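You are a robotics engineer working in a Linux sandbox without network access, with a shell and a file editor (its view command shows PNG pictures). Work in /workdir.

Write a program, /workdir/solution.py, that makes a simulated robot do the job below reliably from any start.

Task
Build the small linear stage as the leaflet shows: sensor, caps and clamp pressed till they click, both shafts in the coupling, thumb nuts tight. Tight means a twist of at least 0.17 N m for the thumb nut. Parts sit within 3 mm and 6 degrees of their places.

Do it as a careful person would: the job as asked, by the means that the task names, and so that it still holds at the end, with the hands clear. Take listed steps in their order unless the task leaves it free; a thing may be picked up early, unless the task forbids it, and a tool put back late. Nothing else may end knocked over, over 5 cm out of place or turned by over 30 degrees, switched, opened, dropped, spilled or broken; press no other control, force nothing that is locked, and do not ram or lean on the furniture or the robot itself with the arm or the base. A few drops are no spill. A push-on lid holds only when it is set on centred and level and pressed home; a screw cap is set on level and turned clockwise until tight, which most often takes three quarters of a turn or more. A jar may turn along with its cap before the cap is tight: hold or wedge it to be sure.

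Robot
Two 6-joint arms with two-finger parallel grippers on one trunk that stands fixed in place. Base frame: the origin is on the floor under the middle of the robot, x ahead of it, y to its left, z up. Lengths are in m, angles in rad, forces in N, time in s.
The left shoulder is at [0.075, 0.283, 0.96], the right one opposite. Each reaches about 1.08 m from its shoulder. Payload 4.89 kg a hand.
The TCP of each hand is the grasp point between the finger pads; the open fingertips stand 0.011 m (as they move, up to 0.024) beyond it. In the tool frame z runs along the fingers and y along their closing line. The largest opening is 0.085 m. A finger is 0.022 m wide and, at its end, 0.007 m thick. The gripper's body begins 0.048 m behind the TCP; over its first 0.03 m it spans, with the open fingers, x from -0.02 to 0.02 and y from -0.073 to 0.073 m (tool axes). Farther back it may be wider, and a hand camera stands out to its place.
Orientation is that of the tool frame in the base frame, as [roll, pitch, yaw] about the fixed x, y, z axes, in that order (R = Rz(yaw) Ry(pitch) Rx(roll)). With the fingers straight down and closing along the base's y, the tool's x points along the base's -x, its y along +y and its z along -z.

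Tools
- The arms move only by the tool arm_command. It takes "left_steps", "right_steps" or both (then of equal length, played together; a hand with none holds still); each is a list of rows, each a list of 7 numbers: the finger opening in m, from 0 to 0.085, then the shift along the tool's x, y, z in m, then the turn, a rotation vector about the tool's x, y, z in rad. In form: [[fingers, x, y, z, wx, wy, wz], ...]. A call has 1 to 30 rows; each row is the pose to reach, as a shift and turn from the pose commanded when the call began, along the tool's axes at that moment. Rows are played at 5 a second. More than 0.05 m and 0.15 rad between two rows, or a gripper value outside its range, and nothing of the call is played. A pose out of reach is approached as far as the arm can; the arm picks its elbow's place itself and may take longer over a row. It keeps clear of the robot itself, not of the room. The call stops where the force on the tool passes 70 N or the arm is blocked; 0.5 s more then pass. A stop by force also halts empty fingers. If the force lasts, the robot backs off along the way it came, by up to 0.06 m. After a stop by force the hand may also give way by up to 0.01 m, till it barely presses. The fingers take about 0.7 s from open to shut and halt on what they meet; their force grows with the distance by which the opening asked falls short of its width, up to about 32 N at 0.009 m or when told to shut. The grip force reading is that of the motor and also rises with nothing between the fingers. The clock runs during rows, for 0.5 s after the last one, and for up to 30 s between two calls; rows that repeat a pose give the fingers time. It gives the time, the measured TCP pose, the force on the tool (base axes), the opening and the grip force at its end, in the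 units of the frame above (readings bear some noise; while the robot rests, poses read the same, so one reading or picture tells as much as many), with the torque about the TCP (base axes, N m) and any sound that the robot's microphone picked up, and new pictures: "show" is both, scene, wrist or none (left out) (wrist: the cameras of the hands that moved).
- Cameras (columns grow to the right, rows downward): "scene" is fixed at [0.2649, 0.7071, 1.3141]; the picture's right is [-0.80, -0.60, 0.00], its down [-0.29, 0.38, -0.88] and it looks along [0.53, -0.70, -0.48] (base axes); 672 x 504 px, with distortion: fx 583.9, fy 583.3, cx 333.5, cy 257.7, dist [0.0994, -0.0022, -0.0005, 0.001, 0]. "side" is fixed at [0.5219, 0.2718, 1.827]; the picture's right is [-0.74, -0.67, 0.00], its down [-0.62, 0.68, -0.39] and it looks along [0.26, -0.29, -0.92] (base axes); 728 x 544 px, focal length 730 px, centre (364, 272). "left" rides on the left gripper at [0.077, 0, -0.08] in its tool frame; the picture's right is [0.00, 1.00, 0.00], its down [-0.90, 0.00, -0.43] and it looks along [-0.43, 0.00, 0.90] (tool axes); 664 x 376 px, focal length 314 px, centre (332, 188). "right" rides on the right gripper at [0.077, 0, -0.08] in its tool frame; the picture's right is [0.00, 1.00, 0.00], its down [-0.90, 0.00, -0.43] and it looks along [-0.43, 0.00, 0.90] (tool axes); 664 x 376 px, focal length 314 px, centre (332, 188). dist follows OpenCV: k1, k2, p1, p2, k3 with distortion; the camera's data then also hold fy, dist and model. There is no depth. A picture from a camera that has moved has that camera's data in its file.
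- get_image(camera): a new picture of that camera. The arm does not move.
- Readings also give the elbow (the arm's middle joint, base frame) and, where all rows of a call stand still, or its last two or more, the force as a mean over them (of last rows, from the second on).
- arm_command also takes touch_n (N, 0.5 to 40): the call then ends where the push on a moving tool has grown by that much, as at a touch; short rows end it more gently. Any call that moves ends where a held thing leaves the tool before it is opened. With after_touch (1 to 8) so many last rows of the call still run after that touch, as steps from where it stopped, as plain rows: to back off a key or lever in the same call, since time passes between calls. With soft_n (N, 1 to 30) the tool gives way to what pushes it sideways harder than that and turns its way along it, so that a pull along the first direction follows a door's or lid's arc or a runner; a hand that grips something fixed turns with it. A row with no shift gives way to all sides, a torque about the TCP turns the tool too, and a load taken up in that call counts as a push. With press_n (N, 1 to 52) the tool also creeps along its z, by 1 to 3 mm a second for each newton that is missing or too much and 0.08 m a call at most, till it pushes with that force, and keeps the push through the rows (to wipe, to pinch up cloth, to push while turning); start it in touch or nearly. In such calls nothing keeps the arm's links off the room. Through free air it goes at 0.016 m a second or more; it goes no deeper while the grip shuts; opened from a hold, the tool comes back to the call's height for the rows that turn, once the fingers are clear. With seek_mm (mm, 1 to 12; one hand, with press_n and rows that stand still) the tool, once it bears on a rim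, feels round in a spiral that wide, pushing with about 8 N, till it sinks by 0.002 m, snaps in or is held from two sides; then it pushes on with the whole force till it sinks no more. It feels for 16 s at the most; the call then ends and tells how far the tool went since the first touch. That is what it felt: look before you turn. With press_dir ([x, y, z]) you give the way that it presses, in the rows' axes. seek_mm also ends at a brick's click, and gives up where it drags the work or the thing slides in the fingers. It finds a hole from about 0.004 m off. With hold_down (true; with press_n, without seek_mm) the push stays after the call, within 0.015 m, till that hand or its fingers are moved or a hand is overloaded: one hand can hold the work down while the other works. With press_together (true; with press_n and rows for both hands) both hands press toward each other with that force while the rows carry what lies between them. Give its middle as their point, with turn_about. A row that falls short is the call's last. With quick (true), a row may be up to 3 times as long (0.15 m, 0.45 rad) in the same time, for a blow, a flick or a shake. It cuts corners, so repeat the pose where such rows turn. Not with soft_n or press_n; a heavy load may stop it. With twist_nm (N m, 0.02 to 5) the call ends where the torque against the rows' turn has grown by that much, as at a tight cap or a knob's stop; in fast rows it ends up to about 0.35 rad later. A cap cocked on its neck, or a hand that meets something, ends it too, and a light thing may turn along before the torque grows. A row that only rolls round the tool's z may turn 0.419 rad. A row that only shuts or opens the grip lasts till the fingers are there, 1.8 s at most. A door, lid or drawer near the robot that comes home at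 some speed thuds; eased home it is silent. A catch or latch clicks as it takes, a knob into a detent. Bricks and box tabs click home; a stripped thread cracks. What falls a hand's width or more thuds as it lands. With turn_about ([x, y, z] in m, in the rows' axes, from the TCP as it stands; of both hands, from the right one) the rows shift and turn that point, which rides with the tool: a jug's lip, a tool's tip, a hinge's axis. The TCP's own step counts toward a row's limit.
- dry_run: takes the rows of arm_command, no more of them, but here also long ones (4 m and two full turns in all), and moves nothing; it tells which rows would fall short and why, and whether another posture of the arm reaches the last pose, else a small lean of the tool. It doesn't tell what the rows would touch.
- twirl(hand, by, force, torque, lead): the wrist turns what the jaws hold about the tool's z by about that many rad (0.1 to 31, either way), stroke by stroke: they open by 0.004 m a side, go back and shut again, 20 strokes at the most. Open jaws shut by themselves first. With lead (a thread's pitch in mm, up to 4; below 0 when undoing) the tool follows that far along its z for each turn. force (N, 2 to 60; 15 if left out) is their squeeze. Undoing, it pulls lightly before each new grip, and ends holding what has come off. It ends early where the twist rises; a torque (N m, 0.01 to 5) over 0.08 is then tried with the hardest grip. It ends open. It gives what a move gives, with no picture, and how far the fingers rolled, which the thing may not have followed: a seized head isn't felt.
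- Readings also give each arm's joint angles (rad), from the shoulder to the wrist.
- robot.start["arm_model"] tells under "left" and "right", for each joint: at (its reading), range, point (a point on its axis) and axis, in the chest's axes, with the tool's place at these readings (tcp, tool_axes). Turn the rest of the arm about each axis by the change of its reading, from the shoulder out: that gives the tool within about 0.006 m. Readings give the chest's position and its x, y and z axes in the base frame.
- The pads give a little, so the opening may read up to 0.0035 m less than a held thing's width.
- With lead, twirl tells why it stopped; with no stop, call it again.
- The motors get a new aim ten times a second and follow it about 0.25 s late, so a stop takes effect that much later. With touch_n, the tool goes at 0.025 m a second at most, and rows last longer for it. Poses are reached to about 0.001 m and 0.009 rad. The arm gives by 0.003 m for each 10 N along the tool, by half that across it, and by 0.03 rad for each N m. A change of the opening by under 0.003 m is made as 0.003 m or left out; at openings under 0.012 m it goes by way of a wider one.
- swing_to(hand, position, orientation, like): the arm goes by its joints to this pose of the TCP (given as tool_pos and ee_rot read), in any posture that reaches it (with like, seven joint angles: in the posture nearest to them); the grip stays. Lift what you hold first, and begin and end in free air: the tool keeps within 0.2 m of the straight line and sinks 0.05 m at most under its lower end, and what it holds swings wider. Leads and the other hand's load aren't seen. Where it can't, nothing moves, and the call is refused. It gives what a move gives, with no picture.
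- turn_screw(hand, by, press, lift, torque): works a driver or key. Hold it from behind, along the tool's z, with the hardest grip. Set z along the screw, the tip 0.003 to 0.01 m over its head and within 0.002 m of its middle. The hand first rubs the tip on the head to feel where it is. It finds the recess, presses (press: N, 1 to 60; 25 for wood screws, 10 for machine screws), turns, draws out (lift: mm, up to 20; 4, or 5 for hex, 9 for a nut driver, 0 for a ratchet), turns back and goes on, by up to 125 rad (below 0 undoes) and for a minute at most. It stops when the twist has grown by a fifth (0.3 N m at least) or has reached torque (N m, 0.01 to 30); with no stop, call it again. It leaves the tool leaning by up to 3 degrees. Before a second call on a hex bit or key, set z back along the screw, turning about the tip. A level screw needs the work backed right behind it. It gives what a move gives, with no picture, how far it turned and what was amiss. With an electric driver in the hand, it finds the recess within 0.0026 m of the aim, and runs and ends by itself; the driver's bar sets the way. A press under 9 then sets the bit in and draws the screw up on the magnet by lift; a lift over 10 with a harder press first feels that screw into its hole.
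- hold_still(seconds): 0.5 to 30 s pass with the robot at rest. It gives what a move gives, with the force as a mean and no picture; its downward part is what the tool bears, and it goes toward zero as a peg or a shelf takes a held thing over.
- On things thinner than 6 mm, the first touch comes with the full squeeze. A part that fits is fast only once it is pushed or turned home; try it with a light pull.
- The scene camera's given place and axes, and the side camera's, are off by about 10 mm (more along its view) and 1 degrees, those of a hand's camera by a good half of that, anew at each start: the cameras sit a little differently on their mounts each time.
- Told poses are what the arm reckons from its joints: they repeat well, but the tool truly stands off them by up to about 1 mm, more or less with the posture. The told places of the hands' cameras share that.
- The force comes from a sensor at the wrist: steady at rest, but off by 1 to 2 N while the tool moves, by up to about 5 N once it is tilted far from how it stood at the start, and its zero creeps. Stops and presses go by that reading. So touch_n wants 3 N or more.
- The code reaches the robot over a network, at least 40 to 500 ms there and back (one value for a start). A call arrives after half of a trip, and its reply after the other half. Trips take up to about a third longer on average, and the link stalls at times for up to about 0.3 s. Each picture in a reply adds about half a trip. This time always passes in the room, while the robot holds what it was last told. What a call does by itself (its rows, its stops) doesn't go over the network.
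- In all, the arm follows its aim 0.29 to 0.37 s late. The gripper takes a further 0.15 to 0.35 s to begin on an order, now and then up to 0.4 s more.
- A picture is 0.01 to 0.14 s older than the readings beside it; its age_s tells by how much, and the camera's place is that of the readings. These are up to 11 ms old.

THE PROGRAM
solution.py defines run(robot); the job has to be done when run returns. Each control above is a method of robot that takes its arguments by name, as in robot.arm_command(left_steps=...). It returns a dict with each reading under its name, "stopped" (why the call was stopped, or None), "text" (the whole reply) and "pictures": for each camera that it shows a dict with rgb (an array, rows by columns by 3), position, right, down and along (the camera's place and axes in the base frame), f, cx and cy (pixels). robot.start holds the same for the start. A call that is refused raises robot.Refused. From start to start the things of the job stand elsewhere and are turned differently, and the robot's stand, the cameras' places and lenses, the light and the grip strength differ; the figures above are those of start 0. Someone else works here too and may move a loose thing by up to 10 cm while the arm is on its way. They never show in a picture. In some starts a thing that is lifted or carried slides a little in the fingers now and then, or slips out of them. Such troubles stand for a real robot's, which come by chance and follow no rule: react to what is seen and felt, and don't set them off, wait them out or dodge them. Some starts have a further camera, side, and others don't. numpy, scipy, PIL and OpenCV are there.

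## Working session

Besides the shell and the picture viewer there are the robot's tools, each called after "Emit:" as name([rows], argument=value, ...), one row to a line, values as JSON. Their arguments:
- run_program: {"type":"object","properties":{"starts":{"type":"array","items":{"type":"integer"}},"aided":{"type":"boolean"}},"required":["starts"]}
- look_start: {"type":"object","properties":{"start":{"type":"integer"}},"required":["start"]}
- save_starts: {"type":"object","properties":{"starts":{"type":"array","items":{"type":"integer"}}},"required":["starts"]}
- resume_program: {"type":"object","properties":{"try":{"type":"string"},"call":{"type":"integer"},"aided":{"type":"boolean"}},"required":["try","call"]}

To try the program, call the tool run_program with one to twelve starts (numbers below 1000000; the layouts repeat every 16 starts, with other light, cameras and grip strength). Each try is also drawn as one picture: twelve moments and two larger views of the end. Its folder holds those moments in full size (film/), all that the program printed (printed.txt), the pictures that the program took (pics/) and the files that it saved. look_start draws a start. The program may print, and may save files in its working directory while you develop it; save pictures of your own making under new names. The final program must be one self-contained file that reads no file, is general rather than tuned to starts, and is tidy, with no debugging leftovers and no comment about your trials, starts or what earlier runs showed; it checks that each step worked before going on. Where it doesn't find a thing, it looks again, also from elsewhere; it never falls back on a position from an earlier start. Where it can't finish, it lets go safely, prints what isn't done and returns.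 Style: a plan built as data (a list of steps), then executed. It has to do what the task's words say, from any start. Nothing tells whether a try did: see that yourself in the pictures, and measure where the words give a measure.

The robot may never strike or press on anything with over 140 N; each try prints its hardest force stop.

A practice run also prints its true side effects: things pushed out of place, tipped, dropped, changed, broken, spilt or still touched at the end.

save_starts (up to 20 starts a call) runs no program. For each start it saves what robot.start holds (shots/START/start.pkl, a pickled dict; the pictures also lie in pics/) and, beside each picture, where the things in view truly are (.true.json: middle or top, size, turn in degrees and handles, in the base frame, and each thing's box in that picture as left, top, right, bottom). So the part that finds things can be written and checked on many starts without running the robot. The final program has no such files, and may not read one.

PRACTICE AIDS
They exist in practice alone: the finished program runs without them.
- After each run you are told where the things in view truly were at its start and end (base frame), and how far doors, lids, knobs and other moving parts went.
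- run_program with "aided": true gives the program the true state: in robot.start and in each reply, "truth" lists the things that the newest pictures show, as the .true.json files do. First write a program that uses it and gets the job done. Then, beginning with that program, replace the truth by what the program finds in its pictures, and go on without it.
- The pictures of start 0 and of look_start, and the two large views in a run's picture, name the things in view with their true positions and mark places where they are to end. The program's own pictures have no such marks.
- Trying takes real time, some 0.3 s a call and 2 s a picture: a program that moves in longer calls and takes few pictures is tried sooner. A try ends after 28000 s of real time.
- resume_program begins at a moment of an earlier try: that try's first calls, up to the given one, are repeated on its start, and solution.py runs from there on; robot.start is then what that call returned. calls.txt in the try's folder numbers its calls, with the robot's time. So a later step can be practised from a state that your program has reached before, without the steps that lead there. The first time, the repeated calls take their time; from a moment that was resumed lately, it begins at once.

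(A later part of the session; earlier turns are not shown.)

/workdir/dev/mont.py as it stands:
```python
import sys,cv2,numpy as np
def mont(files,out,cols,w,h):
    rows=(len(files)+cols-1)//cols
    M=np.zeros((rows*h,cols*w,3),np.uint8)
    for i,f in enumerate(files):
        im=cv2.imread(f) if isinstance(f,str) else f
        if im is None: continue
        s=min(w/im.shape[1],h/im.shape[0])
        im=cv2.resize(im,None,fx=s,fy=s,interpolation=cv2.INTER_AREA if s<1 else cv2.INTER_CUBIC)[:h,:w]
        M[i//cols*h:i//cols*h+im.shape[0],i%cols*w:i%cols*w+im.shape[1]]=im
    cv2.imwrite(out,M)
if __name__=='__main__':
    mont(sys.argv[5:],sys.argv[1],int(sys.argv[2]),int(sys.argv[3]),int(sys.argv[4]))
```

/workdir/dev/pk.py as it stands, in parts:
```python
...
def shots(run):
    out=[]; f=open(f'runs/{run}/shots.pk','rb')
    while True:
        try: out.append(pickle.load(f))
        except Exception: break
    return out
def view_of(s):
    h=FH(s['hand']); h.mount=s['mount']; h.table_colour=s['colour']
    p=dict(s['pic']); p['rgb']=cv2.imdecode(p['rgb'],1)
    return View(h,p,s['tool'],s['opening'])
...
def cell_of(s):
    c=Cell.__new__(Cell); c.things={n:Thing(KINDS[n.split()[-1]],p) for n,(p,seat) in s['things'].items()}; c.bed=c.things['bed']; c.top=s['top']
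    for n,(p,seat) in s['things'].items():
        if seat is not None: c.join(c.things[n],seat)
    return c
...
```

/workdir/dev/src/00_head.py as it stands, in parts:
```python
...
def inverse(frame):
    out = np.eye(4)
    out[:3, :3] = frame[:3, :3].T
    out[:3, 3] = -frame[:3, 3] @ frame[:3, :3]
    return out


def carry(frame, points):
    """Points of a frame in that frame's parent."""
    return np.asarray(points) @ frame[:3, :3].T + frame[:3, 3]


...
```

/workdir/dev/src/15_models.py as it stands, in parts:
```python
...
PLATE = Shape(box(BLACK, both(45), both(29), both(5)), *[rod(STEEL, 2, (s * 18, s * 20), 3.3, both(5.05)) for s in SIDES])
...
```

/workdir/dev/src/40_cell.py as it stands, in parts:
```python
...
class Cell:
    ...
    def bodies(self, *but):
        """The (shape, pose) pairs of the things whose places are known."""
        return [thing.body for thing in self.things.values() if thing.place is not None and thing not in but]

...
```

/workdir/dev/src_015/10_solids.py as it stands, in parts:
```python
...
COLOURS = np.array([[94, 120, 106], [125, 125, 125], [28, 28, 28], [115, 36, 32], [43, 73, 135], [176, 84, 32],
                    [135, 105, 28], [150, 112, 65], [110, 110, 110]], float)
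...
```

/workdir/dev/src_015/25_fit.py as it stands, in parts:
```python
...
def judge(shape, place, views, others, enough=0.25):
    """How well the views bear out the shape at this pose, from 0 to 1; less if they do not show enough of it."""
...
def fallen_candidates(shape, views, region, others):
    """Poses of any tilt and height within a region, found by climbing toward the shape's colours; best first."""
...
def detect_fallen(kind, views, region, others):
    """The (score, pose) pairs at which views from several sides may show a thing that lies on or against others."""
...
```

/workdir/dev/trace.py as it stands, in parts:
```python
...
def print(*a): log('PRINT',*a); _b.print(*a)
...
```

```bash
cd /workdir && cat dev/src/60_steps.py; cat dev/trace.py dev/inject.py dev/mk.sh dev/pk.py dev/sum.py
```

```text
# ---------------------------------------------------------------- fitting the parts

TRIES = 10
TWIST = 0.25
BED_SEEN_AGAIN = np.array([0.005, 0.005, 0.0005, 0.002, 0.002, 0.03])
ON_BED = np.array([0.003, 0.0005, 0.0002, 0.01, 0.02, 0.02])
ALONG_BED = np.array([0.003, 0.00003, 0.00003, 0.001, 0.001, 0.001])
FEELING = [(0, 0), (1, 0), (-1, 0), (0, 0), (0, 1), (0, -1), (1, 1), (-1, -1), (1, -1), (-1, 1), (2, 0), (-2, 0)]


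@dataclass(frozen=True)
class Step:
    """What is done with which part, its seat on the bed, and how far above and before the seat it starts (mm)."""
    action: object
    part: str
    place: tuple
    above: float = 0
    before: float = 0
    most_lean: float = 32 * DEG

    @property
    def seat(self):
        return pose(np.array(self.place) * MM)

    @property
    def offset(self):
        return np.array([-self.before, 0, self.above]) * MM


def measure_bed(cell, view):
    """Measures the bed's pose anew. Returns whether the view shows it near where it was."""
    shape, others = cell.bed.kind.shape, cell.bodies(cell.bed)
    for reach in (6, 14):
        place = fit(shape, cell.bed.place, [view], others, BED_SEEN_AGAIN, reach=reach)
        if judge(shape, place, [view], others, enough=0.08) > 0.38:
            cell.bed.place = place
            return True
    return False


def measure_seat(cell, thing, view):
    """Measures where along the bed a fitted part sits. Returns whether the view shows it sitting properly."""
    if not measure_bed(cell, view):
        cell.find(cell.bed)
        return False
    shape, bed = thing.kind.shape, cell.bed.place
    others = [(cell.stage(thing), bed), *cell.bodies(cell.bed)]
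    places = [fit(shape, bed @ shifted(thing.seat, x * MM * X), [view], others, spread, bed[:3, :3])
              for x, spread in ((0, ALONG_BED), (0, ON_BED), (-4, ON_BED), (4, ON_BED))]
    score, place = max(((judge(shape, place, [view], others), place) for place in places), key=first_of)
    seat = shifted(thing.seat, (carry(inverse(bed), place[:3, 3]) - thing.seat[:3, 3]) * X)
    if score < 0.45 or np.greater(gap(place, bed @ seat), (2.2 * MM, 5 * DEG)).any():
        return False
    cell.join(thing, seat)
    return True


def seen_in_place(cell, thing):
    """Whether a look from one side or another shows a fitted part sitting properly."""
    views = (cell.look_at(thing.kind.shape, cell.bed.place @ thing.seat, turn * DEG) for turn in (0, 60, -60))
    return any(measure_seat(cell, thing, view) for view in views)


def held_in_place(cell, hand, step):
    """Whether a look shows the load in its seat."""
    view = hand.look()
    measure_bed(cell, view)
    measure_load(cell, hand, view)
    return np.less(hand.load.kind.gap(hand.load.place, cell.bed.place @ step.seat), (3.5 * MM, 4 * DEG)).all()


def holds_fast(hand):
    """Whether the load withstands a light pull."""
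    return all(hand.push(7 * MM * Z, force, step=0.5 * MM) for force in (4, 5))


def let_go(cell, hand, seat):
    """Leaves the load in this seat."""
    cell.join(hand.load, seat)
    hand.release()


def let_go_and_check(cell, hand, step):
    """Leaves the load in its seat and makes sure by a look that it stays there."""
    thing = hand.load
    let_go(cell, hand, step.seat)
    if not (measure_seat(cell, thing, hand.look()) or seen_in_place(cell, thing)):
        cell.separate(thing)
        raise Trouble(f"the {step.part} does not sit in its place")


def seat_for(cell, hand, step):
    """The step's seat, turned the way that suits the hand's hold on the part."""
    def awkward(seat):
        tool = cell.bed.place @ seat @ inverse(hand.held)
        return 10 * lean_of(tool) + abs(hand.arm.posture(tool)[2])

    seats = sorted((step.seat @ symmetry for symmetry in hand.load.kind.symmetries), key=awkward)
    for seat in seats:
        tool = cell.bed.place @ seat @ inverse(hand.held)
        if lean_of(tool) < step.most_lean + 2 * DEG and cell.free(hand, tool, hand.opening + SPARE_OPENING, 0, hand.load):
            return seat
    raise Trouble(f"the hand cannot bring the {step.part} to its place as it holds it")


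def line_up(cell, hand, step, offset):
    """Brings the load to this offset from its seat, measuring load and bed in the same pictures."""
    def goal():
        return cell.bed.place @ shifted(seat_for(cell, hand, step), offset) @ inverse(hand.held)

    if gap(goal(), hand.aim)[0] > 5 * MM:
        cell.travel(hand, cell.raised(hand, goal()))
    for _ in range(5):
        view = hand.look()
        measure_load(cell, hand, view)
        if not measure_bed(cell, view):
            raise Trouble("the bed is no longer where it was")
        tool = goal()
        if not cell.passable(hand, [tool]):
            raise Trouble("the way down to the bed is not free")
        off = gap(tool, hand.tool)[0]
        hand.move(tool)
        if off < 2.5 * MM and gap(tool, hand.tool)[0] < MM:
            return
    raise Trouble(f"the {step.part} does not stay in line")


def end_holds(cell, step):
    """The holds with which the step's part can be fitted."""
    thing = cell.things[step.part]
    options = choices(cell, [grasp for grasp in thing.kind.grasps if grasp.fits])
    for offset in (step.offset, np.zeros(3)):
        options = list(holds(cell, thing, cell.bed.place @ shifted(step.seat, offset), options, 8, step.most_lean))
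    return options


def draw_bed_nearer(cell, step):
    """Slides the bed across the table, as little as will bring the step's seat well into reach."""
    bed, shape, others = cell.bed, cell.bed.kind.shape, cell.bodies(cell.bed)
    cell.find(bed)
    starts, origin = list(holds(cell, bed, bed.place, choices(cell, bed.kind.grasps))), bed.place
    changes = [np.array([x * MM, y * MM, 0, 0, 0, turn * DEG])
               for x, y, turn in product(range(-15, -160, -15), (0, -25, 25), (0, -8, 8, -16, 16))]
    for change in sorted(changes, key=lambda change: np.linalg.norm(change[:3]) + 0.2 * abs(change[5])):
        goal = nudged(origin, change)
        if any(touches((shape, nudged(origin, share * change)), body, share * 8 * MM)
               for share in np.linspace(1, 0.2, 5) for body in others):
            continue
        end = next(holds(cell, bed, goal, starts), None)
        bed.place = shifted(goal, 0.012 * X)
        enough, bed.place = end and end_holds(cell, step), origin
        if enough:
            take_hold(cell, bed, end._replace(tool=origin @ end.grasp.tool))
            end.hand.move(end.tool, step=3 * MM)
            end.hand.release()
            cell.find(bed)
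            if end_holds(cell, step):
                return
            break
    raise Trouble(f"no hand gets at the place of the {step.part}")


def approaches(cell, step):
    """Fetches the step's part and lines it up; after each miss, draws it back and lines it up a little differently.

    Yields the hand and the place that the part is to be pushed to. A part that has fallen into its place
    is first tried where it lies.
    """
    thing = cell.things[step.part]
    if thing.seat is not None and seen_in_place(cell, thing):
        return
    cell.separate(thing)
    if not end_holds(cell, step):
        draw_bed_nearer(cell, step)
    hand = fetch(cell, thing, end_holds(cell, step))
    if np.less(thing.kind.gap(thing.place, cell.bed.place @ step.seat), (7.5 * MM, 8 * DEG)).all():
        yield hand, cell.bed.place @ step.seat
    lift(cell, hand)
    for first, second in FEELING:
        across = (seat_for(cell, hand, step) @ inverse(hand.held))[:3, 1]
        aside = 0.9 * MM * (first * (Z if step.before else np.cross(across, Z)) + second * across)
        line_up(cell, hand, step, aside + step.offset)
        start = hand.aim
        yield hand, cell.bed.place @ shifted(step.seat, aside)
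        withdraw(hand, start[:3, 3] - hand.aim[:3, 3])
    raise Trouble(f"the {step.part} does not go into its place")


def set_on(cell, step):
    """Lets a part down onto its seat."""
    for hand, place in approaches(cell, step):
        if set_down(hand, place) and held_in_place(cell, hand, step):
            return let_go_and_check(cell, hand, step)


def click_in(cell, step):
    """Presses a part down till it clicks; where no click is heard, a light pull tells whether it is fast.

    A two-faced part that has fallen, and goes down without becoming fast, is taken to be upside down.
    """
    for hand, place in approaches(cell, step):
        hand.heard = ""
        if set_down(hand, place):
            for force in (26, 38):
                lower(hand, place, force)
                if "snap" in hand.heard or "click" in hand.heard:
                    return let_go(cell, hand, step.seat)
            if holds_fast(hand):
                return let_go_and_check(cell, hand, step)
            if hand.load.fell and hand.load.kind.two_faced:
                hand.taken, hand.held = hand.taken @ DOWN, hand.held @ DOWN
                withdraw(hand, 0.01 * Z)
                raise Trouble(f"the {step.part} does not click this way up")


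def slide(hand, place, way, forces):
    """Pushes the load along a way till it is abreast of a place. Returns how far short of it the load stays."""
    all(hand.push(way * (way @ (place[:3, 3] - hand.load.place[:3, 3])), force, step=MM) for force in forces)
    return way @ (place[:3, 3] - hand.load.place[:3, 3])


def slide_on(cell, step):
    """Lets a part down to the height of the screw and slides it along the bed onto the shaft."""
    for hand, place in approaches(cell, step):
        if slide(hand, place, -Z, (6, 12, 18)) < 1.5 * MM:
            start = hand.aim
            if slide(hand, place, cell.bed.place[:3, 0], (3, 4, 5, 5)) < 2 * MM and held_in_place(cell, hand, step):
                return let_go_and_check(cell, hand, step)
            hand.move(start, step=2 * MM)


def true_up(cell, step):
    """Slides a fitted part along the bed to its place, if it has wandered off."""
    thing = cell.things[step.part]
    for _ in range(6):
        cell.join(thing, step.seat)
        if not seen_in_place(cell, thing):
            break
        off = step.seat[0, 3] - thing.seat[0, 3]
        if abs(off) < 1.3 * MM:
            return
        cell.separate(thing)
        options = choices(cell, [grasp for grasp in thing.kind.grasps if grasp.fits])
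        for hold in islice(holds(cell, thing, thing.place, options, 15), 1):
            take_hold(cell, thing, hold)
            hold.hand.push(off * cell.bed.place[:3, 0], 5, step=0.5 * MM)
            let_go(cell, hold.hand, step.seat)
    raise Trouble(f"the {step.part} does not sit in its place")


def start_thread(cell, step):
    """Sets a thumb nut on its stud and turns it till a light pull shows that the thread has taken."""
    for hand, place in approaches(cell, step):
        if 3 * MM < lower(hand, place, 4) < 9 * MM:
            nut, angle = hand.aim @ hand.held, hand.arm.posture(hand.aim)[2] + 155 * DEG
            rows = [nut @ pose(-1.5 * MM * Z, -share * angle * Z) @ inverse(hand.held) for share in np.linspace(0, 1, 27)]
            hand.play([*rows, shifted(rows[-1], MM * Z)], twist_nm=0.1)
            seat = inverse(cell.bed.place) @ hand.load.place
            if holds_fast(hand):
                return let_go(cell, hand, seat)


def tighten(cell, step):
    """Turns a thumb nut down till it is tight."""
    thing = cell.things[step.part]
    place = cell.bed.place @ thing.seat
    for _, hand, grasp, tool in islice(holds(cell, thing, place, choices(cell, thing.kind.grasps), 15, step.most_lean), 1):
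        hand.grip = grasp.opening
        cell.travel(hand, shifted(tool, 0.03 * Z))
        if hand.edge_to(tool[:3, 3], 6):
            for _ in range(6):
                if hand.twirl(by=31, torque=TWIST, lead=1.0) < 1.3 and "torque asked" in hand.stopped:
                    cell.join(thing, step.seat)
                    hand.release()
                    if measure_seat(cell, thing, hand.look()) or seen_in_place(cell, thing):
                        return
                    raise Trouble(f"the {step.part} is not down on the plate")
        hand.release()
    raise Trouble(f"the {step.part} does not get tight")


# ---------------------------------------------------------------- the plan

def clear_hands(cell):
    """Lays down whatever is held, on a clear spot of the table."""
    for hand in cell.hands:
        if hand.load is cell.bed:
            hand.release()
        elif hand.load:
            lay_aside(cell, hand)


def see_through(cell, step):
    """Tries a step, afresh after each trouble, till it is done."""
    for tries in range(1, TRIES + 1):
        try:
            if tries > 1 or cell.bed.place is None:
                cell.find(cell.bed)
            clear_hands(cell)
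            return step.action(cell, step)
        except Trouble:
            if tries == TRIES:
                raise


def retire(cell):
    """Lets go of what is held, where it is borne, and takes the hands clear."""
    with suppress(Trouble):
        clear_hands(cell)
    for hand in cell.hands:
        with suppress(Trouble):
            if hand.load:
                hand.push((TABLE_Z - hand.aim[2, 3]) * Z, 4)
                hand.release()
            cell.travel(hand, hand.home)


PLAN = [
    Step(click_in, "sensor", (*SOCKET, 35.2), above=13),
    Step(set_on, "carriage", (54, 0, 20.7), above=12),
    Step(set_on, "screw", (54, 0, 46), above=28),
    Step(click_in, "first cap", (BLOCKS_X[0], 0, 58.5), above=13),
    Step(click_in, "second cap", (BLOCKS_X[1], 0, 58.5), above=13),
    Step(slide_on, "coupling", (-64, 0, 46), before=20),
    Step(slide_on, "motor", (-116, 0, 46), above=56, before=19),
    Step(true_up, "coupling", (-64, 0, 46)),
    Step(true_up, "motor", (-116, 0, 46)),
    Step(click_in, "clamp", (POSTS_X, 0, 75.3), above=13),
    Step(true_up, "carriage", (54, 0, 20.7)),
    Step(set_on, "plate", (54, 0, 62.7), above=21),
    Step(start_thread, "first nut", (36, -20, 77), above=11, most_lean=2 * DEG),
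    Step(tighten, "first nut", (36, -20, 77), most_lean=4 * DEG),
    Step(true_up, "plate", (54, 0, 62.7)),
    Step(start_thread, "second nut", (72, 20, 77), above=11, most_lean=2 * DEG),
    Step(tighten, "second nut", (72, 20, 77), most_lean=4 * DEG),
    Step(true_up, "plate", (54, 0, 62.7)),
    Step(true_up, "coupling", (-64, 0, 46)),
]


def run(robot):
    cell = Cell(robot, [step.part for step in PLAN])
    steps = list(PLAN)
    try:
        cell.survey()
        while steps:
            see_through(cell, steps[0])
            steps.pop(0)
        print("The linear stage is built.")
    except Trouble as trouble:
        print(f"Stopped: {trouble}. Not done:", ", ".join(f"{step.part} ({step.action.__name__})" for step in steps))
    retire(cell)

# ======================= DEV TRACE
import builtins as _b, pickle as _pk, re as _re, time as _t, traceback as _tb, sys as _sys
_log=open('log.txt','w'); _shots=open('shots.pk','wb')
def log(*a): _b.print(*a,file=_log,flush=True)
def print(*a): log('PRINT',*a); _b.print(*a)
np.set_printoptions(suppress=True,linewidth=220,precision=1)
_TK={'stage bed':'bed','small carriage':'carriage','lead screw':'screw','stepper motor':'motor','shaft coupling':'coupling','stage plate':'plate','limit sensor':'sensor','bearing cap':'cap','motor clamp':'clamp','thumb nut':'nut','parts rest':'rest','leaflet':'leaflet'}
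def _tp(t):
    n=t['name']; T=pose(t['centre'],t['yaw']*DEG*Z)
    return T@pose({'stage bed':(0,0,-.038),'small carriage':(0,0,-.0265),'lead screw':(.003,0,0),'stepper motor':(-.008,0,0),'parts rest':(0,0,-.008),'leaflet':(0,0,-.133)}.get(n,(0,0,0)))
def _p(T): return 'None' if T is None else f'{T[:3,3]*1000}{turn_of(T)/DEG}'
class _W:
    t=0; cell=None; truth=None; n=0; pic=0
    def __init__(s,r): s.r=r; s.start=r.start; s.Refused=r.Refused
    def __getattr__(s,n):
        def f(**k):
            o=getattr(s.r,n)(**k); _W.n+=1; _W.o=o; _W.t=o.get('time_s') or _W.t
            if o.get('truth'): _W.truth=o['truth']
            opt={a:b for a,b in k.items() if 'steps' not in a}
            if n!='get_image' and (opt or o['stopped'] or o.get('heard')):
                h=k.get('hand') or ('left' if 'left_steps' in k else 'right')
                ex={a:o[a] for a in o if not _re.match(r'(left|right|chest|time_s|truth|text|stopped|pictures)',a)}
                st=o['stopped'] and _re.sub(r'\((left|right) hand\): the force on the tool changed.*','touch',o['stopped'])
                if st or ex or opt.get('touch_n') not in (6,7): log('      #',_W.n,h[0],opt,'F',o[h+'_wrist_force'],'M',o[h+'_moment'],'w',o[h+'_grip_width'],st,ex or '')
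            return o
        return f
def _tr(thing):
    c=[t for t in _W.truth or [] if _TK[t['name']]==thing.kind.name]
    if not c or thing.place is None: return ''
    t=min(c,key=lambda t:gap(_tp(t),thing.place)[0]); b=[_tp(t) for t in _W.truth if t['name']=='stage bed']
    return f" | true err {(thing.place[:3,3]-_tp(t)[:3,3])*1000} tilt {t['tilt']}"+(f" on bed {carry(inverse(b[0]),_tp(t)[:3,3])*1000}" if b and thing.kind.name!='bed' else '')
def _wrap(owner,name,after=None,before=None):
    g=globals(); f=getattr(owner,name) if owner else g.get(name)
    if f is None: return
    def w(*a,**k):
        if before: before(*a,**k)
        r=f(*a,**k)
        if after: after(r,*a,**k)
        return r
    setattr(owner,name,w) if owner else g.__setitem__(name,w)
def _look(v,h):
    p=dict(_W.o['pictures'][h.name]); p['rgb']=cv2.imencode('.png',p['rgb'])[1]; c=_W.cell
    _pk.dump(dict(hand=h.name,pic=p,tool=v.tool,opening=v.opening,truth=_W.o.get('truth'),mount=h.mount,colour=h.table_colour,call=_W.n,tag=_sys._getframe(2).f_code.co_name,
        things=c and {n:(h.tool@h.held if t is h.load else t.place,t.seat) for n,t in c.things.items()},load=c and [n for n,t in c.things.items() if t is h.load],top=c and c.top,hands=c and [{k:getattr(x,k) for k in ('mount','table_colour','grip','taken','held','aim','tool','opening')} for x in c.hands]),_shots); _shots.flush(); v.n=_W.pic; _W.pic+=1
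_J=[0]
def _rel(T): return _p(inverse(_W.cell.bed.place)@T)
_wrap(Hand,'look',_look)
_wrap(None,'judge',lambda r,*a,**k:_J.__setitem__(0,round(float(r),2)))
_wrap(Cell,'survey',lambda r,c:log('survey',*[_p(inverse(pose((.077,0,-.08),-np.arcsin(.431)*Y)@pose(turn=QUARTER*Z))@h.mount) for h in c.hands],'missing',[n for n,t in c.things.items() if t.place is None],'bed',_p(c.bed.place)),lambda c:setattr(_W,'cell',c))
_wrap(Cell,'spot',lambda r,c,t,v,within=2:len(v)<7 and log('   spot',t.kind.name,r,_p(t.place),'pics',[x.n for x in v],_tr(t)))
_wrap(Cell,'inspect',lambda r,c,t,*a:log('   inspect',t.kind.name,r,_p(t.place),'pic',_W.pic-1,_tr(t)))
_wrap(None,"drag_clear",lambda r,c,t:log("   DRAGGED",_p(t.place)),lambda c,t:log("   DRAG",t.kind.name,_p(t.place)))
_wrap(None,"withdraw",None,lambda h,s:abs(s[:2]).max()>.005 and log("   withdraw",s*1000))
_wrap(None,"plan_grasp",lambda r,*a:r[0] and log('   grasp',r[0].hand.name,'w',r[0].grasp.width,'cost',round(r[0].grasp.cost,2),'lean',round(lean_of(r[0].tool)/DEG),'roll',round(r[0].hand.arm.posture(r[0].tool)[2]/DEG),'spare',round(r[0].hand.arm.posture(r[0].tool)[1]*1000),'stop',r[1] is not None and f'{r[1][:3,3]*1000} {round(lean_of(r[1])/DEG)}'))
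_wrap(None,'draw_bed_nearer',lambda r,c,s:log('   DRAWN bed',_p(c.bed.place)),lambda c,s:log('   DRAW bed',_p(c.bed.place)))
_wrap(None,'held_in_place',lambda r,c,h,s:log('   held_in_place',r,_rel(h.load.place),'spare',round(h.arm.posture(h.tool)[1]*1000)))
_H=[0]
_wrap(None,'measure_load',lambda r,c,h,v:log('   load pic',v.n,'score',_J[0],'d',(h.held[:3,3]-h.taken[:3,3])*1000,turn_of(h.held@inverse(h.taken))/DEG,'w',h.opening,_tr(h.load)))
_wrap(None,'measure_bed',lambda r,c,v:log('   bed',r,_J[0],'d',_p(inverse(_H[0])@c.bed.place),_tr(c.bed)),lambda c,v:_H.__setitem__(0,c.bed.place))
_wrap(Hand,'push',lambda r,h,*a,**k:h.load and (r or a[1]!=7) and log('      at',_rel(h.load.place)))
def _onbed():
    b=[_tp(t) for t in _W.truth or [] if t['name']=='stage bed']
    if not b: return ''
    o=[(_TK[t['name']],carry(inverse(b[0]),_tp(t)[:3,3])*1000) for t in _W.truth]
    return ' '.join(f'{n}{p}' for n,p in o if n in('carriage','screw','coupling','motor','plate','nut') and abs(p[1])<40 and abs(p[0])<171)
_wrap(None,'measure_seat',lambda r,c,t,v:log('   SEATED',t.kind.name,r,_J[0],t.seat[:3,3]*1000,'pic',v.n,'|',_onbed()))
_wrap(Hand,'twirl',lambda r,h,**k:log('      twirled to',_rel(h.tool),'roll',round(h.arm.posture(h.tool)[2]/DEG)))
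_wrap(None,'see_through',None,lambda c,s,*a:log('STEP',s.action.__name__,s.part,'call',_W.n,'t',_W.t,'cpu',round(_t.process_time())))
_wrap(Trouble,'__init__',lambda r,s,m:log('TROUBLE',m[:150],'score',_J[0],'pic',_W.pic-1,'call',_W.n))
_run=run
def run(robot):
    try: _run(_W(robot))
    except Exception: log(_tb.format_exc()); _b.print('EXC',_tb.format_exc().splitlines()[-1])
    log('END cpu',round(_t.process_time()),'calls',_W.n,'pics',_W.pic)

# ======================= DEV: let go of the load at random moments, to practise the recovery
_I=dict(fuse=None,left=8,rng=None,p=.35)
def _arm_fuse(r,c,t,hold):
    if _I['rng'] is None: _I['rng']=np.random.default_rng(int(abs(c.bed.place[0,3])*1e6))
    _I['fuse']=int(_I['rng'].integers(0,30)) if t is not c.bed and _I['left'] and _I['rng'].random()<_I['p'] else None
_wrap(None,'take_hold',_arm_fuse)
_play0=Hand.play
def _play(h,poses,**o):
    if h.load and _I['fuse'] is not None and not o:
        _I['fuse']-=len(poses)
        if _I['fuse']<0:
            k=len(poses)+_I['fuse']; poses=(poses+poses[-1:]*3)[:k+3]; _I['fuse']=None; _I['left']-=1
            st=[inverse(h.aim)@g for g in poses]
            rows=[[float(v) for v in (0 if i<k else min(h.opening+.012,.085),*s[:3,3],*turn_of(s))] for i,s in enumerate(st)]
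            h.order(h.robot.arm_command,**{h.name+'_steps':rows}); h.aim=poses[-1]
            log('INJECT drop',h.load.kind.name,_rel(h.load.place))
            return _play0(h,[h.aim]*6)
    return _play0(h,poses,**o)
Hand.play=_play
_st=see_through; _skip=set()
def see_through(c,s):
    if s.part in _skip: return
    try: _st(c,s)
    except Trouble as e:
        log('TROUBLE FATAL',e); _skip.add(s.part)
        if s.part in('carriage','screw','plate'): raise
cd /workdir; cat dev/src/*.py dev/trace.py $1 > solution.py; python3 -c "compile(open('solution.py').read(),'s','exec')"
import pickle
exec(open('dev/data.py').read())
def shots(run):
    out=[]; f=open(f'runs/{run}/shots.pk','rb')
    while True:
        try: out.append(pickle.load(f))
        except Exception: break
    return out
def view_of(s):
    h=FH(s['hand']); h.mount=s['mount']; h.table_colour=s['colour']
    p=dict(s['pic']); p['rgb']=cv2.imdecode(p['rgb'],1)
    return View(h,p,s['tool'],s['opening'])
def bodies_of(s,*but):
    c=cell_of(s); return c.bodies(*[c.things[n] for n in but])
def cell_of(s):
    c=Cell.__new__(Cell); c.things={n:Thing(KINDS[n.split()[-1]],p) for n,(p,seat) in s['things'].items()}; c.bed=c.things['bed']; c.top=s['top']
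    for n,(p,seat) in s['things'].items():
        if seat is not None: c.join(c.things[n],seat)
    return c
if __name__=='__main__' and len(sys.argv)>2:
    ims=[]; shots=lru_cache(shots)
    raw='raw' in sys.argv
    for i in sys.argv[2:]:
        if i=='raw': continue
        s=shots(sys.argv[1]+(i.split(':')[0] if ':' in i else ''))[int(i.split(':')[-1])]; v=view_of(s); ims.append(draw(v,[] if raw else bodies_of(s),2))
        cv2.putText(ims[-1],f"{i} {s['tag']} call {s['call']}",(10,30),0,1,(0,255,255),2)
    c=1 if len(ims)==1 else 2
    mont(ims,'dev/m1.png',c,1328 if c==1 else 800,752 if c==1 else 453)
import sys,glob,re,collections
for f in sorted(glob.glob(f'runs/{sys.argv[1]}*/log.txt')):
    L=open(f).read().splitlines(); out=[]; steps=[]
    for l in L:
        m=re.match(r'STEP (\w+) (.*) call (\d+)',l)
        if m: steps.append([m[1][:5]+' '+m[2],int(m[3]),collections.Counter()])
        if l.startswith('TROUBLE') and steps: steps[-1][2][re.sub(r' score.*','',l[8:]).replace('the ','').replace(' out of fingers','')[:60]]+=1
        if steps and re.search(r'SEATED \w+ False|held_in_place False|inspect \w+ False|DRAG |withdraw|DRAW ',l): steps[-1][2][l.split()[0]+'-']+=1
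        m=re.search(r"'heard': '([^']*)'",l)
        if m and m[1] not in('snap','thud') and steps: steps[-1][2]['HEARD '+m[1]]+=1
    end=re.search(r'calls (\d+)',L[-1]); ends=[s[1] for s in steps[1:]]+[int(end[1]) if end else 0]
    print(f.split('/')[1],'OK' if any('is built' in l for l in L) and not any('FATAL' in l for l in L) else 'FAILED',L[-1][4:],'|',' | '.join(f"{n} {e-c}"+(' '+'; '.join(f'{k} x{v}' for k,v in t.items()) if t else '') for (n,c,t),e in zip(steps,ends) if t or e-c>42))
```

```bash
cd /workdir && cp -r dev/src dev/src_017 && cat dev/data.py dev/crop.py dev/lg.sh dev/ed.py && python3 dev/pk.py 017_start 62:69 62:70 62:71 64:85 raw
```

```text
import pickle,glob,sys,time
for f in sorted(glob.glob('dev/src/*.py')): exec(compile(open(f).read(),f,'exec'))
np.set_printoptions(suppress=True,linewidth=220,precision=2)
sys.path.insert(0,'dev')
from mont import mont
CAMERA_LEAN=np.arcsin(.431)
class FH:
    def __init__(s,n):
        s.name=n; s.table_colour=None; s.told_mount=pose((0.077, 0, -0.08), -CAMERA_LEAN * Y) @ pose(turn=90 * DEG * Z); s.mount=s.told_mount.copy()
def load(st):
    d=pickle.load(open(glob.glob(f'runs/00[45]_start{st}/shots.pkl')[0],'rb'))
    H={n:FH(n) for n in('left','right')}; V=[]
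    for s in d['shots']:
        p=dict(s['pic']); p['rgb']=cv2.imdecode(p['rgb'],1)
        v=View(H[s['hand']],p,s['tool'],s['opening']); v.tag=s['tag']; v.truth=s['truth']; V.append(v)
    return H,V,d['T']
def true_pose(t):
    n=t['name']; T=pose(t['centre'],t['yaw']*DEG*Z)
    off={'stage bed':(0,0,-.038),'small carriage':(0,0,-.027),'lead screw':(.003,0,0),'stepper motor':(-.008,0,0),'parts rest':(0,0,-.008),'leaflet':(0,0,-.133)}.get(n,(0,0,0))
    if n=='shaft coupling': T=T@pose((0,0,-.0005),82*DEG*Z)
    return T@pose(off)
TSHAPE={'stage bed':BED,'small carriage':CARRIAGE,'lead screw':SCREW,'stepper motor':MOTOR,'shaft coupling':COUPLING,'stage plate':PLATE,'limit sensor':SENSOR,'bearing cap':CAP,'motor clamp':CLAMP,'thumb nut':NUT}
def draw(v,items,sc=2):
    im=cv2.resize((255*(v.image[:,:,::-1].clip(0,255)/255)**.7).astype(np.uint8),None,fx=sc,fy=sc,interpolation=cv2.INTER_CUBIC)
    for S,T in items:
        M=inverse(v.camera)@T; P=S.outline(inverse(M)[:3,3],v.focal,3)[0]
        for p in v.pixels(carry(M,P)): cv2.circle(im,tuple(np.round((p+.5)*sc-.5).clip(-99,9999).astype(int)),1,(255,0,255),-1)
    return im
TK={'stage bed':'bed','small carriage':'carriage','lead screw':'screw','stepper motor':'motor','shaft coupling':'coupling','stage plate':'plate','limit sensor':'sensor','bearing cap':'cap','motor clamp':'clamp','thumb nut':'nut','parts rest':'rest','leaflet':'leaflet'}
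# crop.py RUN:PIC:thing[:halfsize] ... -> dev/m2.png
import sys; A=sys.argv[1:]; sys.argv=['x']
exec(open('dev/pk.py').read())
shots=lru_cache(shots); ims=[]
for a in A:
    r,i,n,*h=a.split(':'); s=shots(r.replace('_','_start'))[int(i)]; v=view_of(s); p,seat=s['things'][n.replace('+',' ')]
    if p is None: p=s['things']['bed'][0]@seat
    c=v.pixels(carry(inverse(v.camera),p[:3,3])); h=int(h[0]) if h else 70
    im=cv2.getRectSubPix(np.uint8(np.clip(255*(v.image/255)**.7,0,255)),(2*h,2*h),tuple(map(float,c)))
    im=cv2.resize(im[...,::-1],(400,400),interpolation=cv2.INTER_CUBIC); cv2.putText(im,a,(5,18),0,.55,(0,255,255),1); ims.append(im)
while len(ims)%4: ims.append(0*ims[0])
cv2.imwrite('dev/m2.png',np.vstack([np.hstack(ims[i:i+4]) for i in range(0,len(ims),4)]))
# lg.sh RUN FROM TO : compact log between two patterns
sed -n "/$2/,/${3:-ZZZZ}/p" /workdir/runs/$1/log.txt | sed -E "s/ M \[[^]]*\]//; s/\{'touch_n': ([0-9]+)\}/t\1/; s/stopped in row/row/; s/  +/ /g; s/\[ /[/g; s/ \]/]/g; s/true err/err/" | cut -c1-${W:-150}
def sub(f,*pairs):
    s=open('/workdir/dev/src/'+f).read()
    for a,b in pairs:
        assert a in s,a
        s=s.replace(a,b)
    open('/workdir/dev/src/'+f,'w').write(s)
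```

View /workdir/dev/m1.png

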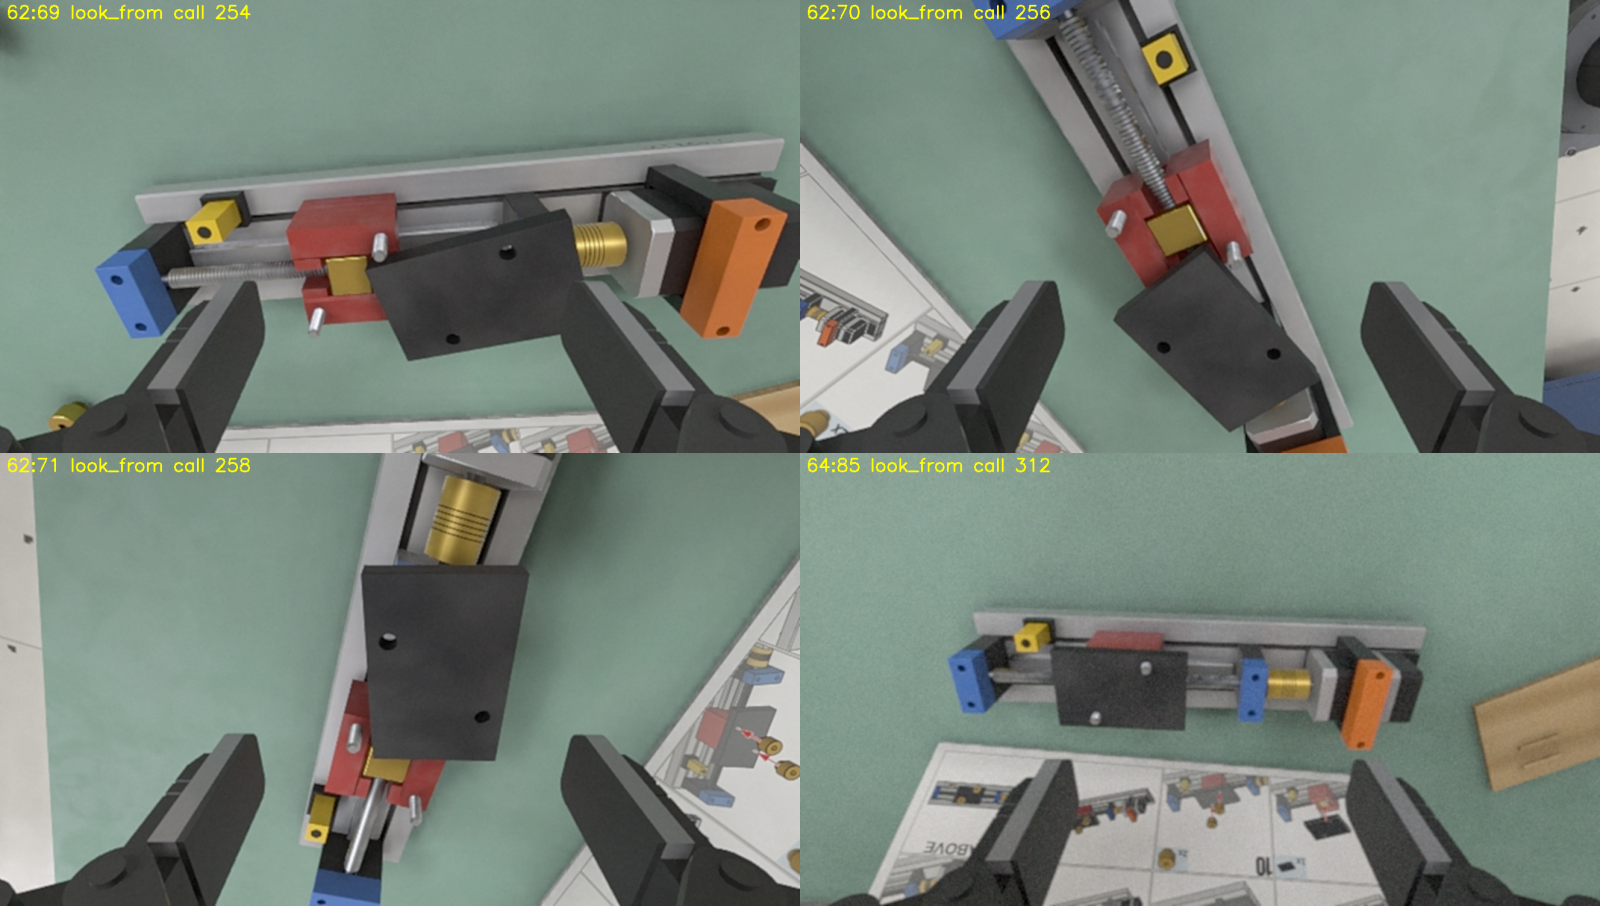

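```bash
cd /workdir && cat > dev/t1.py <<'E'
import sys; sys.argv=['x']
exec(open('dev/pk.py').read())
S=shots('017_start62'); V=[view_of(S[i]) for i in (69,70,71)]
c=cell_of(S[69]); t=c.things['plate']; others=c.bodies(t)
print(inverse(c.bed.place)@t.place)
reg=np.clip(t.place[:2,3]+[[-.22],[.22]],*c.top)
C=fallen_candidates(PLATE,V,reg,others)
for p in C[:200:10]: print(carry(inverse(c.bed.place),p[:3,3])*1000, p[:3,2], round(judge(PLATE,p,V,others),2))
for s,p in detect_fallen(t.kind,V,reg,others): print(s,carry(inverse(c.bed.place),p[:3,3])*1000,p[:3,2])
pal=np.r_[COLOURS,[[255,0,255]]].astype(np.uint8)
mont([cv2.resize(pal[v.open_classes][...,::-1],(800,453),interpolation=0) for v in V+V[:1]],'dev/m1.png',2,800,453)
E
OMP_NUM_THREADS=1 python3 dev/t1.py; W=170 sh dev/lg.sh 017_start62 'STEP set_on plate' | head -30
```

```text
[[ 0.99 -0.11  0.    0.03]
 [ 0.11  0.99 -0.    0.  ]
 [-0.    0.    1.    0.  ]
 [ 0.    0.    0.    1.  ]]
[-11.09  35.75  45.59] [0.89 0.2  0.41] 0.08
[-11.24  32.62  50.37] [0.87 0.2  0.45] 0.09
[-10.09  32.27  50.2 ] [-0.88 -0.17 -0.43] 0.06
[-11.21  29.81  54.25] [0.88 0.17 0.45] 0.08
[-13.22  29.54  53.89] [0.88 0.16 0.45] 0.07
[-8.17 29.25 55.06] [-0.86 -0.18 -0.47] 0.07
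[-7.61 33.25 49.26] [0.89 0.19 0.41] 0.08
[-1.91 30.36 52.68] [0.89 0.05 0.45] 0.05
[-9.35 28.27 54.99] [-0.88 -0.14 -0.46] 0.09
[-4.68 29.13 56.81] [0.87 0.15 0.47] 0.08
[-0.28 29.17 56.37] [0.88 0.13 0.47] 0.07
[-16.84  31.93  49.37] [-0.89 -0.12 -0.44] 0.09
[-7.85 27.49 59.55] [0.85 0.21 0.49] 0.06
[-11.32  31.26  53.83] [0.87 0.12 0.48] 0.07
[-10.72  23.34  60.51] [-0.78 -0.32 -0.53] 0.06
[-9.05 25.32 61.06] [0.8  0.33 0.5 ] 0.07
[-15.29  29.97  55.05] [-0.89 -0.15 -0.43] 0.08
[-9.6  33.06 50.67] [-0.91 -0.16 -0.39] 0.07
[-13.5   30.47  53.61] [-0.87 -0.23 -0.44] 0.07
[-15.68  26.11  63.61] [0.85 0.18 0.5 ] 0.07
0.46255734423643413 [-5.76 47.19 28.96] [0.9  0.3  0.32]
0.4435527273540336 [-27.66  41.09  31.8 ] [-0.9  -0.3  -0.32]
0.3875119057282076 [-5.58 47.23 28.91] [-0.9  -0.3  -0.32]
STEP set_on plate call 224 t 512.6 cpu 73
 inspect plate True [970. 168.4 760.7][0.1 -0. 112.4] pic 63 | err [1. 0.4 -0.3] tilt 0 on bed [-353.4 194.5 21.]
 grasp left w 0.058 cost 0.0 lean 15 roll -63 spare 20 stop [795.9 80. 760.3] 15
 load pic 65 score 0.91 d [-0.3 0.1 -0.6] [-0.2 -0.1 0.] w 0.058 | err [1.4 0.1 -0.3] tilt 0 on bed [-280.6 16.5 36.]
 # 237 l t4 F [-0.2, -0.5, 0.7] w 0.058 row 9 touch 
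 at [-280.8 19.8 6.9][0.5 -0.1 84.8]
 inspect plate True [799.5 79.6 745.][-0. 0. -0.1] pic 66 | err [0.5 0.6 0.] tilt 0 on bed [-279.5 17.4 5.]
 grasp right w 0.058 cost 0.0 lean 0 roll -26 spare 33 stop False
INJECT drop plate [29.4 0.7 104.9][0.1 0.2 6.]
TROUBLE the plate slipped out of the fingers score 0.95 pic 67 call 250
 inspect bed True [805.6 -201.5 740.4][-0.1 0. -84.8] pic 68 | err [-0.4 -0.5 0.4] tilt 0
 spot plate True [844.2 -170.2 772.1][-7. 71.4 21.8] pics [69, 70, 71] | err [32.2 23.8 -36.9] tilt 7 on bed [-6.5 6.6 69.]
 spot plate True [831.8 -183.8 785.4][78.5 -46.8 -60.3] pics [72, 73, 74] | err [19.8 10.2 -23.6] tilt 7 on bed [-6.5 6.6 69.]
 inspect plate True [831.8 -183.8 785.4][78.5 -46.8 -60.3] pic 74 | err [19.8 10.2 -23.6] tilt 7 on bed [-6.5 6.6 69.]
 DRAG plate [831.8 -183.8 785.4][78.5 -46.8 -60.3]
TROUBLE no hand gets at the plate score 0.53 pic 74 call 264
 inspect bed True [805.6 -201.8 740.4][-0.1 0. -84.9] pic 75 | err [-0.4 -0.8 0.4] tilt 0
 spot plate True [840. -194.3 767.1][120.3 31.7 -118.6] pics [76, 77, 78] | err [28. -0.3 -41.9] tilt 7 on bed [-6.5 6.6 69.]
 inspect plate True [840. -194.3 767.1][120.3 31.7 -118.6] pic 78 | err [28. -0.3 -41.9] tilt 7 on bed [-6.5 6.6 69.]
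 DRAG plate [840. -194.3 767.1][120.3 31.7 -118.6]
TROUBLE no hand gets at the plate score 0.58 pic 78 call 272
 inspect bed True [805.5 -201.5 740.3][-0.1 0. -84.9] pic 79 | err [-0.5 -0.5 0.3] tilt 0
 spot plate True [832.7 -183.4 785.6][80.4 -48.3 -59.7] pics [80, 81, 82] | err [20.7 10.6 -23.4] tilt 7 on bed [-6.5 6.6 69.]
 inspect plate True [832.7 -183.4 785.6][80.4 -48.3 -59.7] pic 82 | err [20.7 10.6 -23.4] tilt 7 on bed [-6.5 6.6 69.]
 DRAG plate [832.7 -183.4 785.6][80.4 -48.3 -59.7]
TROUBLE no hand gets at the plate score 0.52 pic 82 call 280
 inspect bed True [805.6 -201.1 740.1][-0.1 0.1 -84.9] pic 83 | err [-0.4 -0.1 0.1] tilt 0
 spot plate True [834.3 -182.6 784.9][83.6 -49.8 -58.9] pics [84, 85, 86] | err [22.3 11.4 -24.1] tilt 7 on bed [-6.5 6.6 69.]
 inspect plate True [834.3 -182.6 784.9][83.6 -49.8 -58.9] pic 86 | err [22.3 11.4 -24.1] tilt 7 on bed [-6.5 6.6 69.]
 DRAG plate [834.3 -182.6 784.9][83.6 -49.8 -58.9]
```

View /workdir/dev/m1.png

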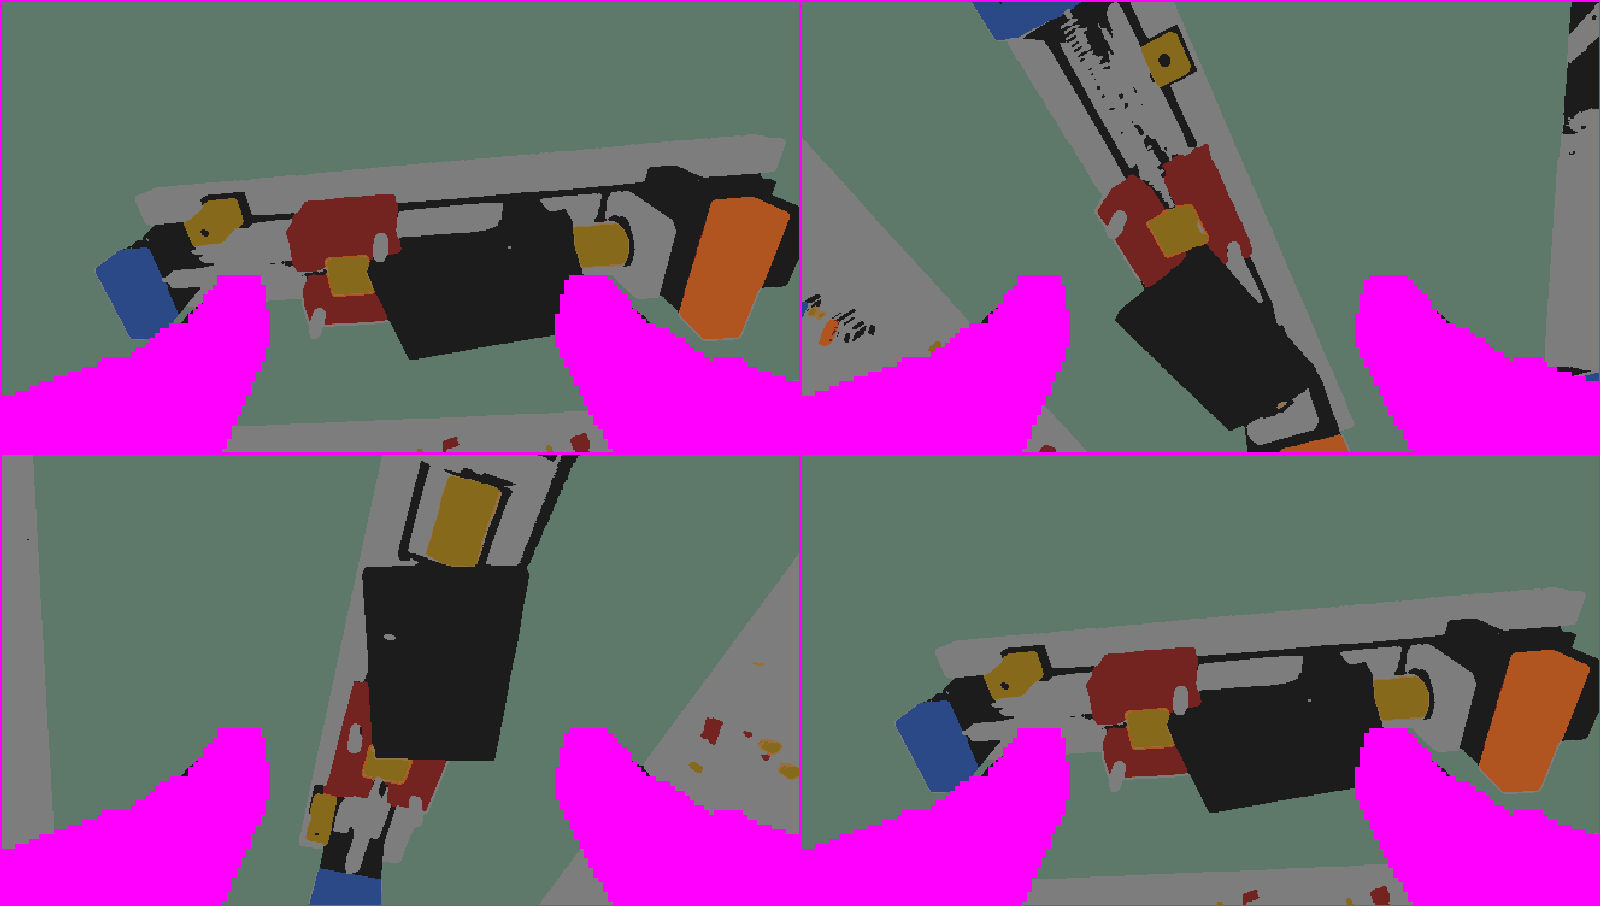

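```bash
cd /workdir && ls dev runs | tr '\n' ' ' | cut -c1-3000; echo; grep -c 'spot .*pics \[[0-9]*, [0-9]*, [0-9]*\]' runs/01[3-7]*/log.txt | awk -F: '{s+=$2} END {print s}'; cat dev/fall*.py 2>/dev/null | head -50
```

```text
dev: att.py att2.py ba.py bias.py cal2.py col.npy col.py col2.py collect.py crop.py data.py dims.py e1.py e2.py ed.py fing.py inject.py kin.py lat.py lay.py lg.sh lib0.py m1.png m2.png mk.sh mont.py mounts.pkl o2.py ortho.py pk.py pmodels.py quiet.py res.py sharp.py show.py src src_010 src_015 src_017 src_old src_v2 sum.py sv.py t1.py t2.py top.py trace.py tum.py v1.py v2.py v3.py v4.py v5.py z1.py z2.py  runs: 002_start0 003_start12 004_start16 004_start17 004_start18 004_start19 005_start20 005_start21 005_start22 005_start23 005_start24 005_start25 005_start26 005_start27 005_start28 005_start29 005_start30 005_start31 006_start0 007_start0 008_start3 009_start3 010_start0 010_start1 010_start2 010_start3 011_start2 011_start4 012_start6 013_start0 014_start32 014_start34 014_start36 014_start37 014_start38 014_start40 014_start41 014_start42 014_start44 014_start45 014_start46 014_start47 015_start48 015_start49 015_start50 015_start51 015_start52 015_start53 015_start54 015_start55 015_start56 015_start57 015_start58 015_start59 016_start60 016_start61 017_start62 017_start63 017_start64 017_start65 017_start66 017_start67 017_start69 017_start71 017_start73 017_start75 017_start76 017_start77 

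134
```

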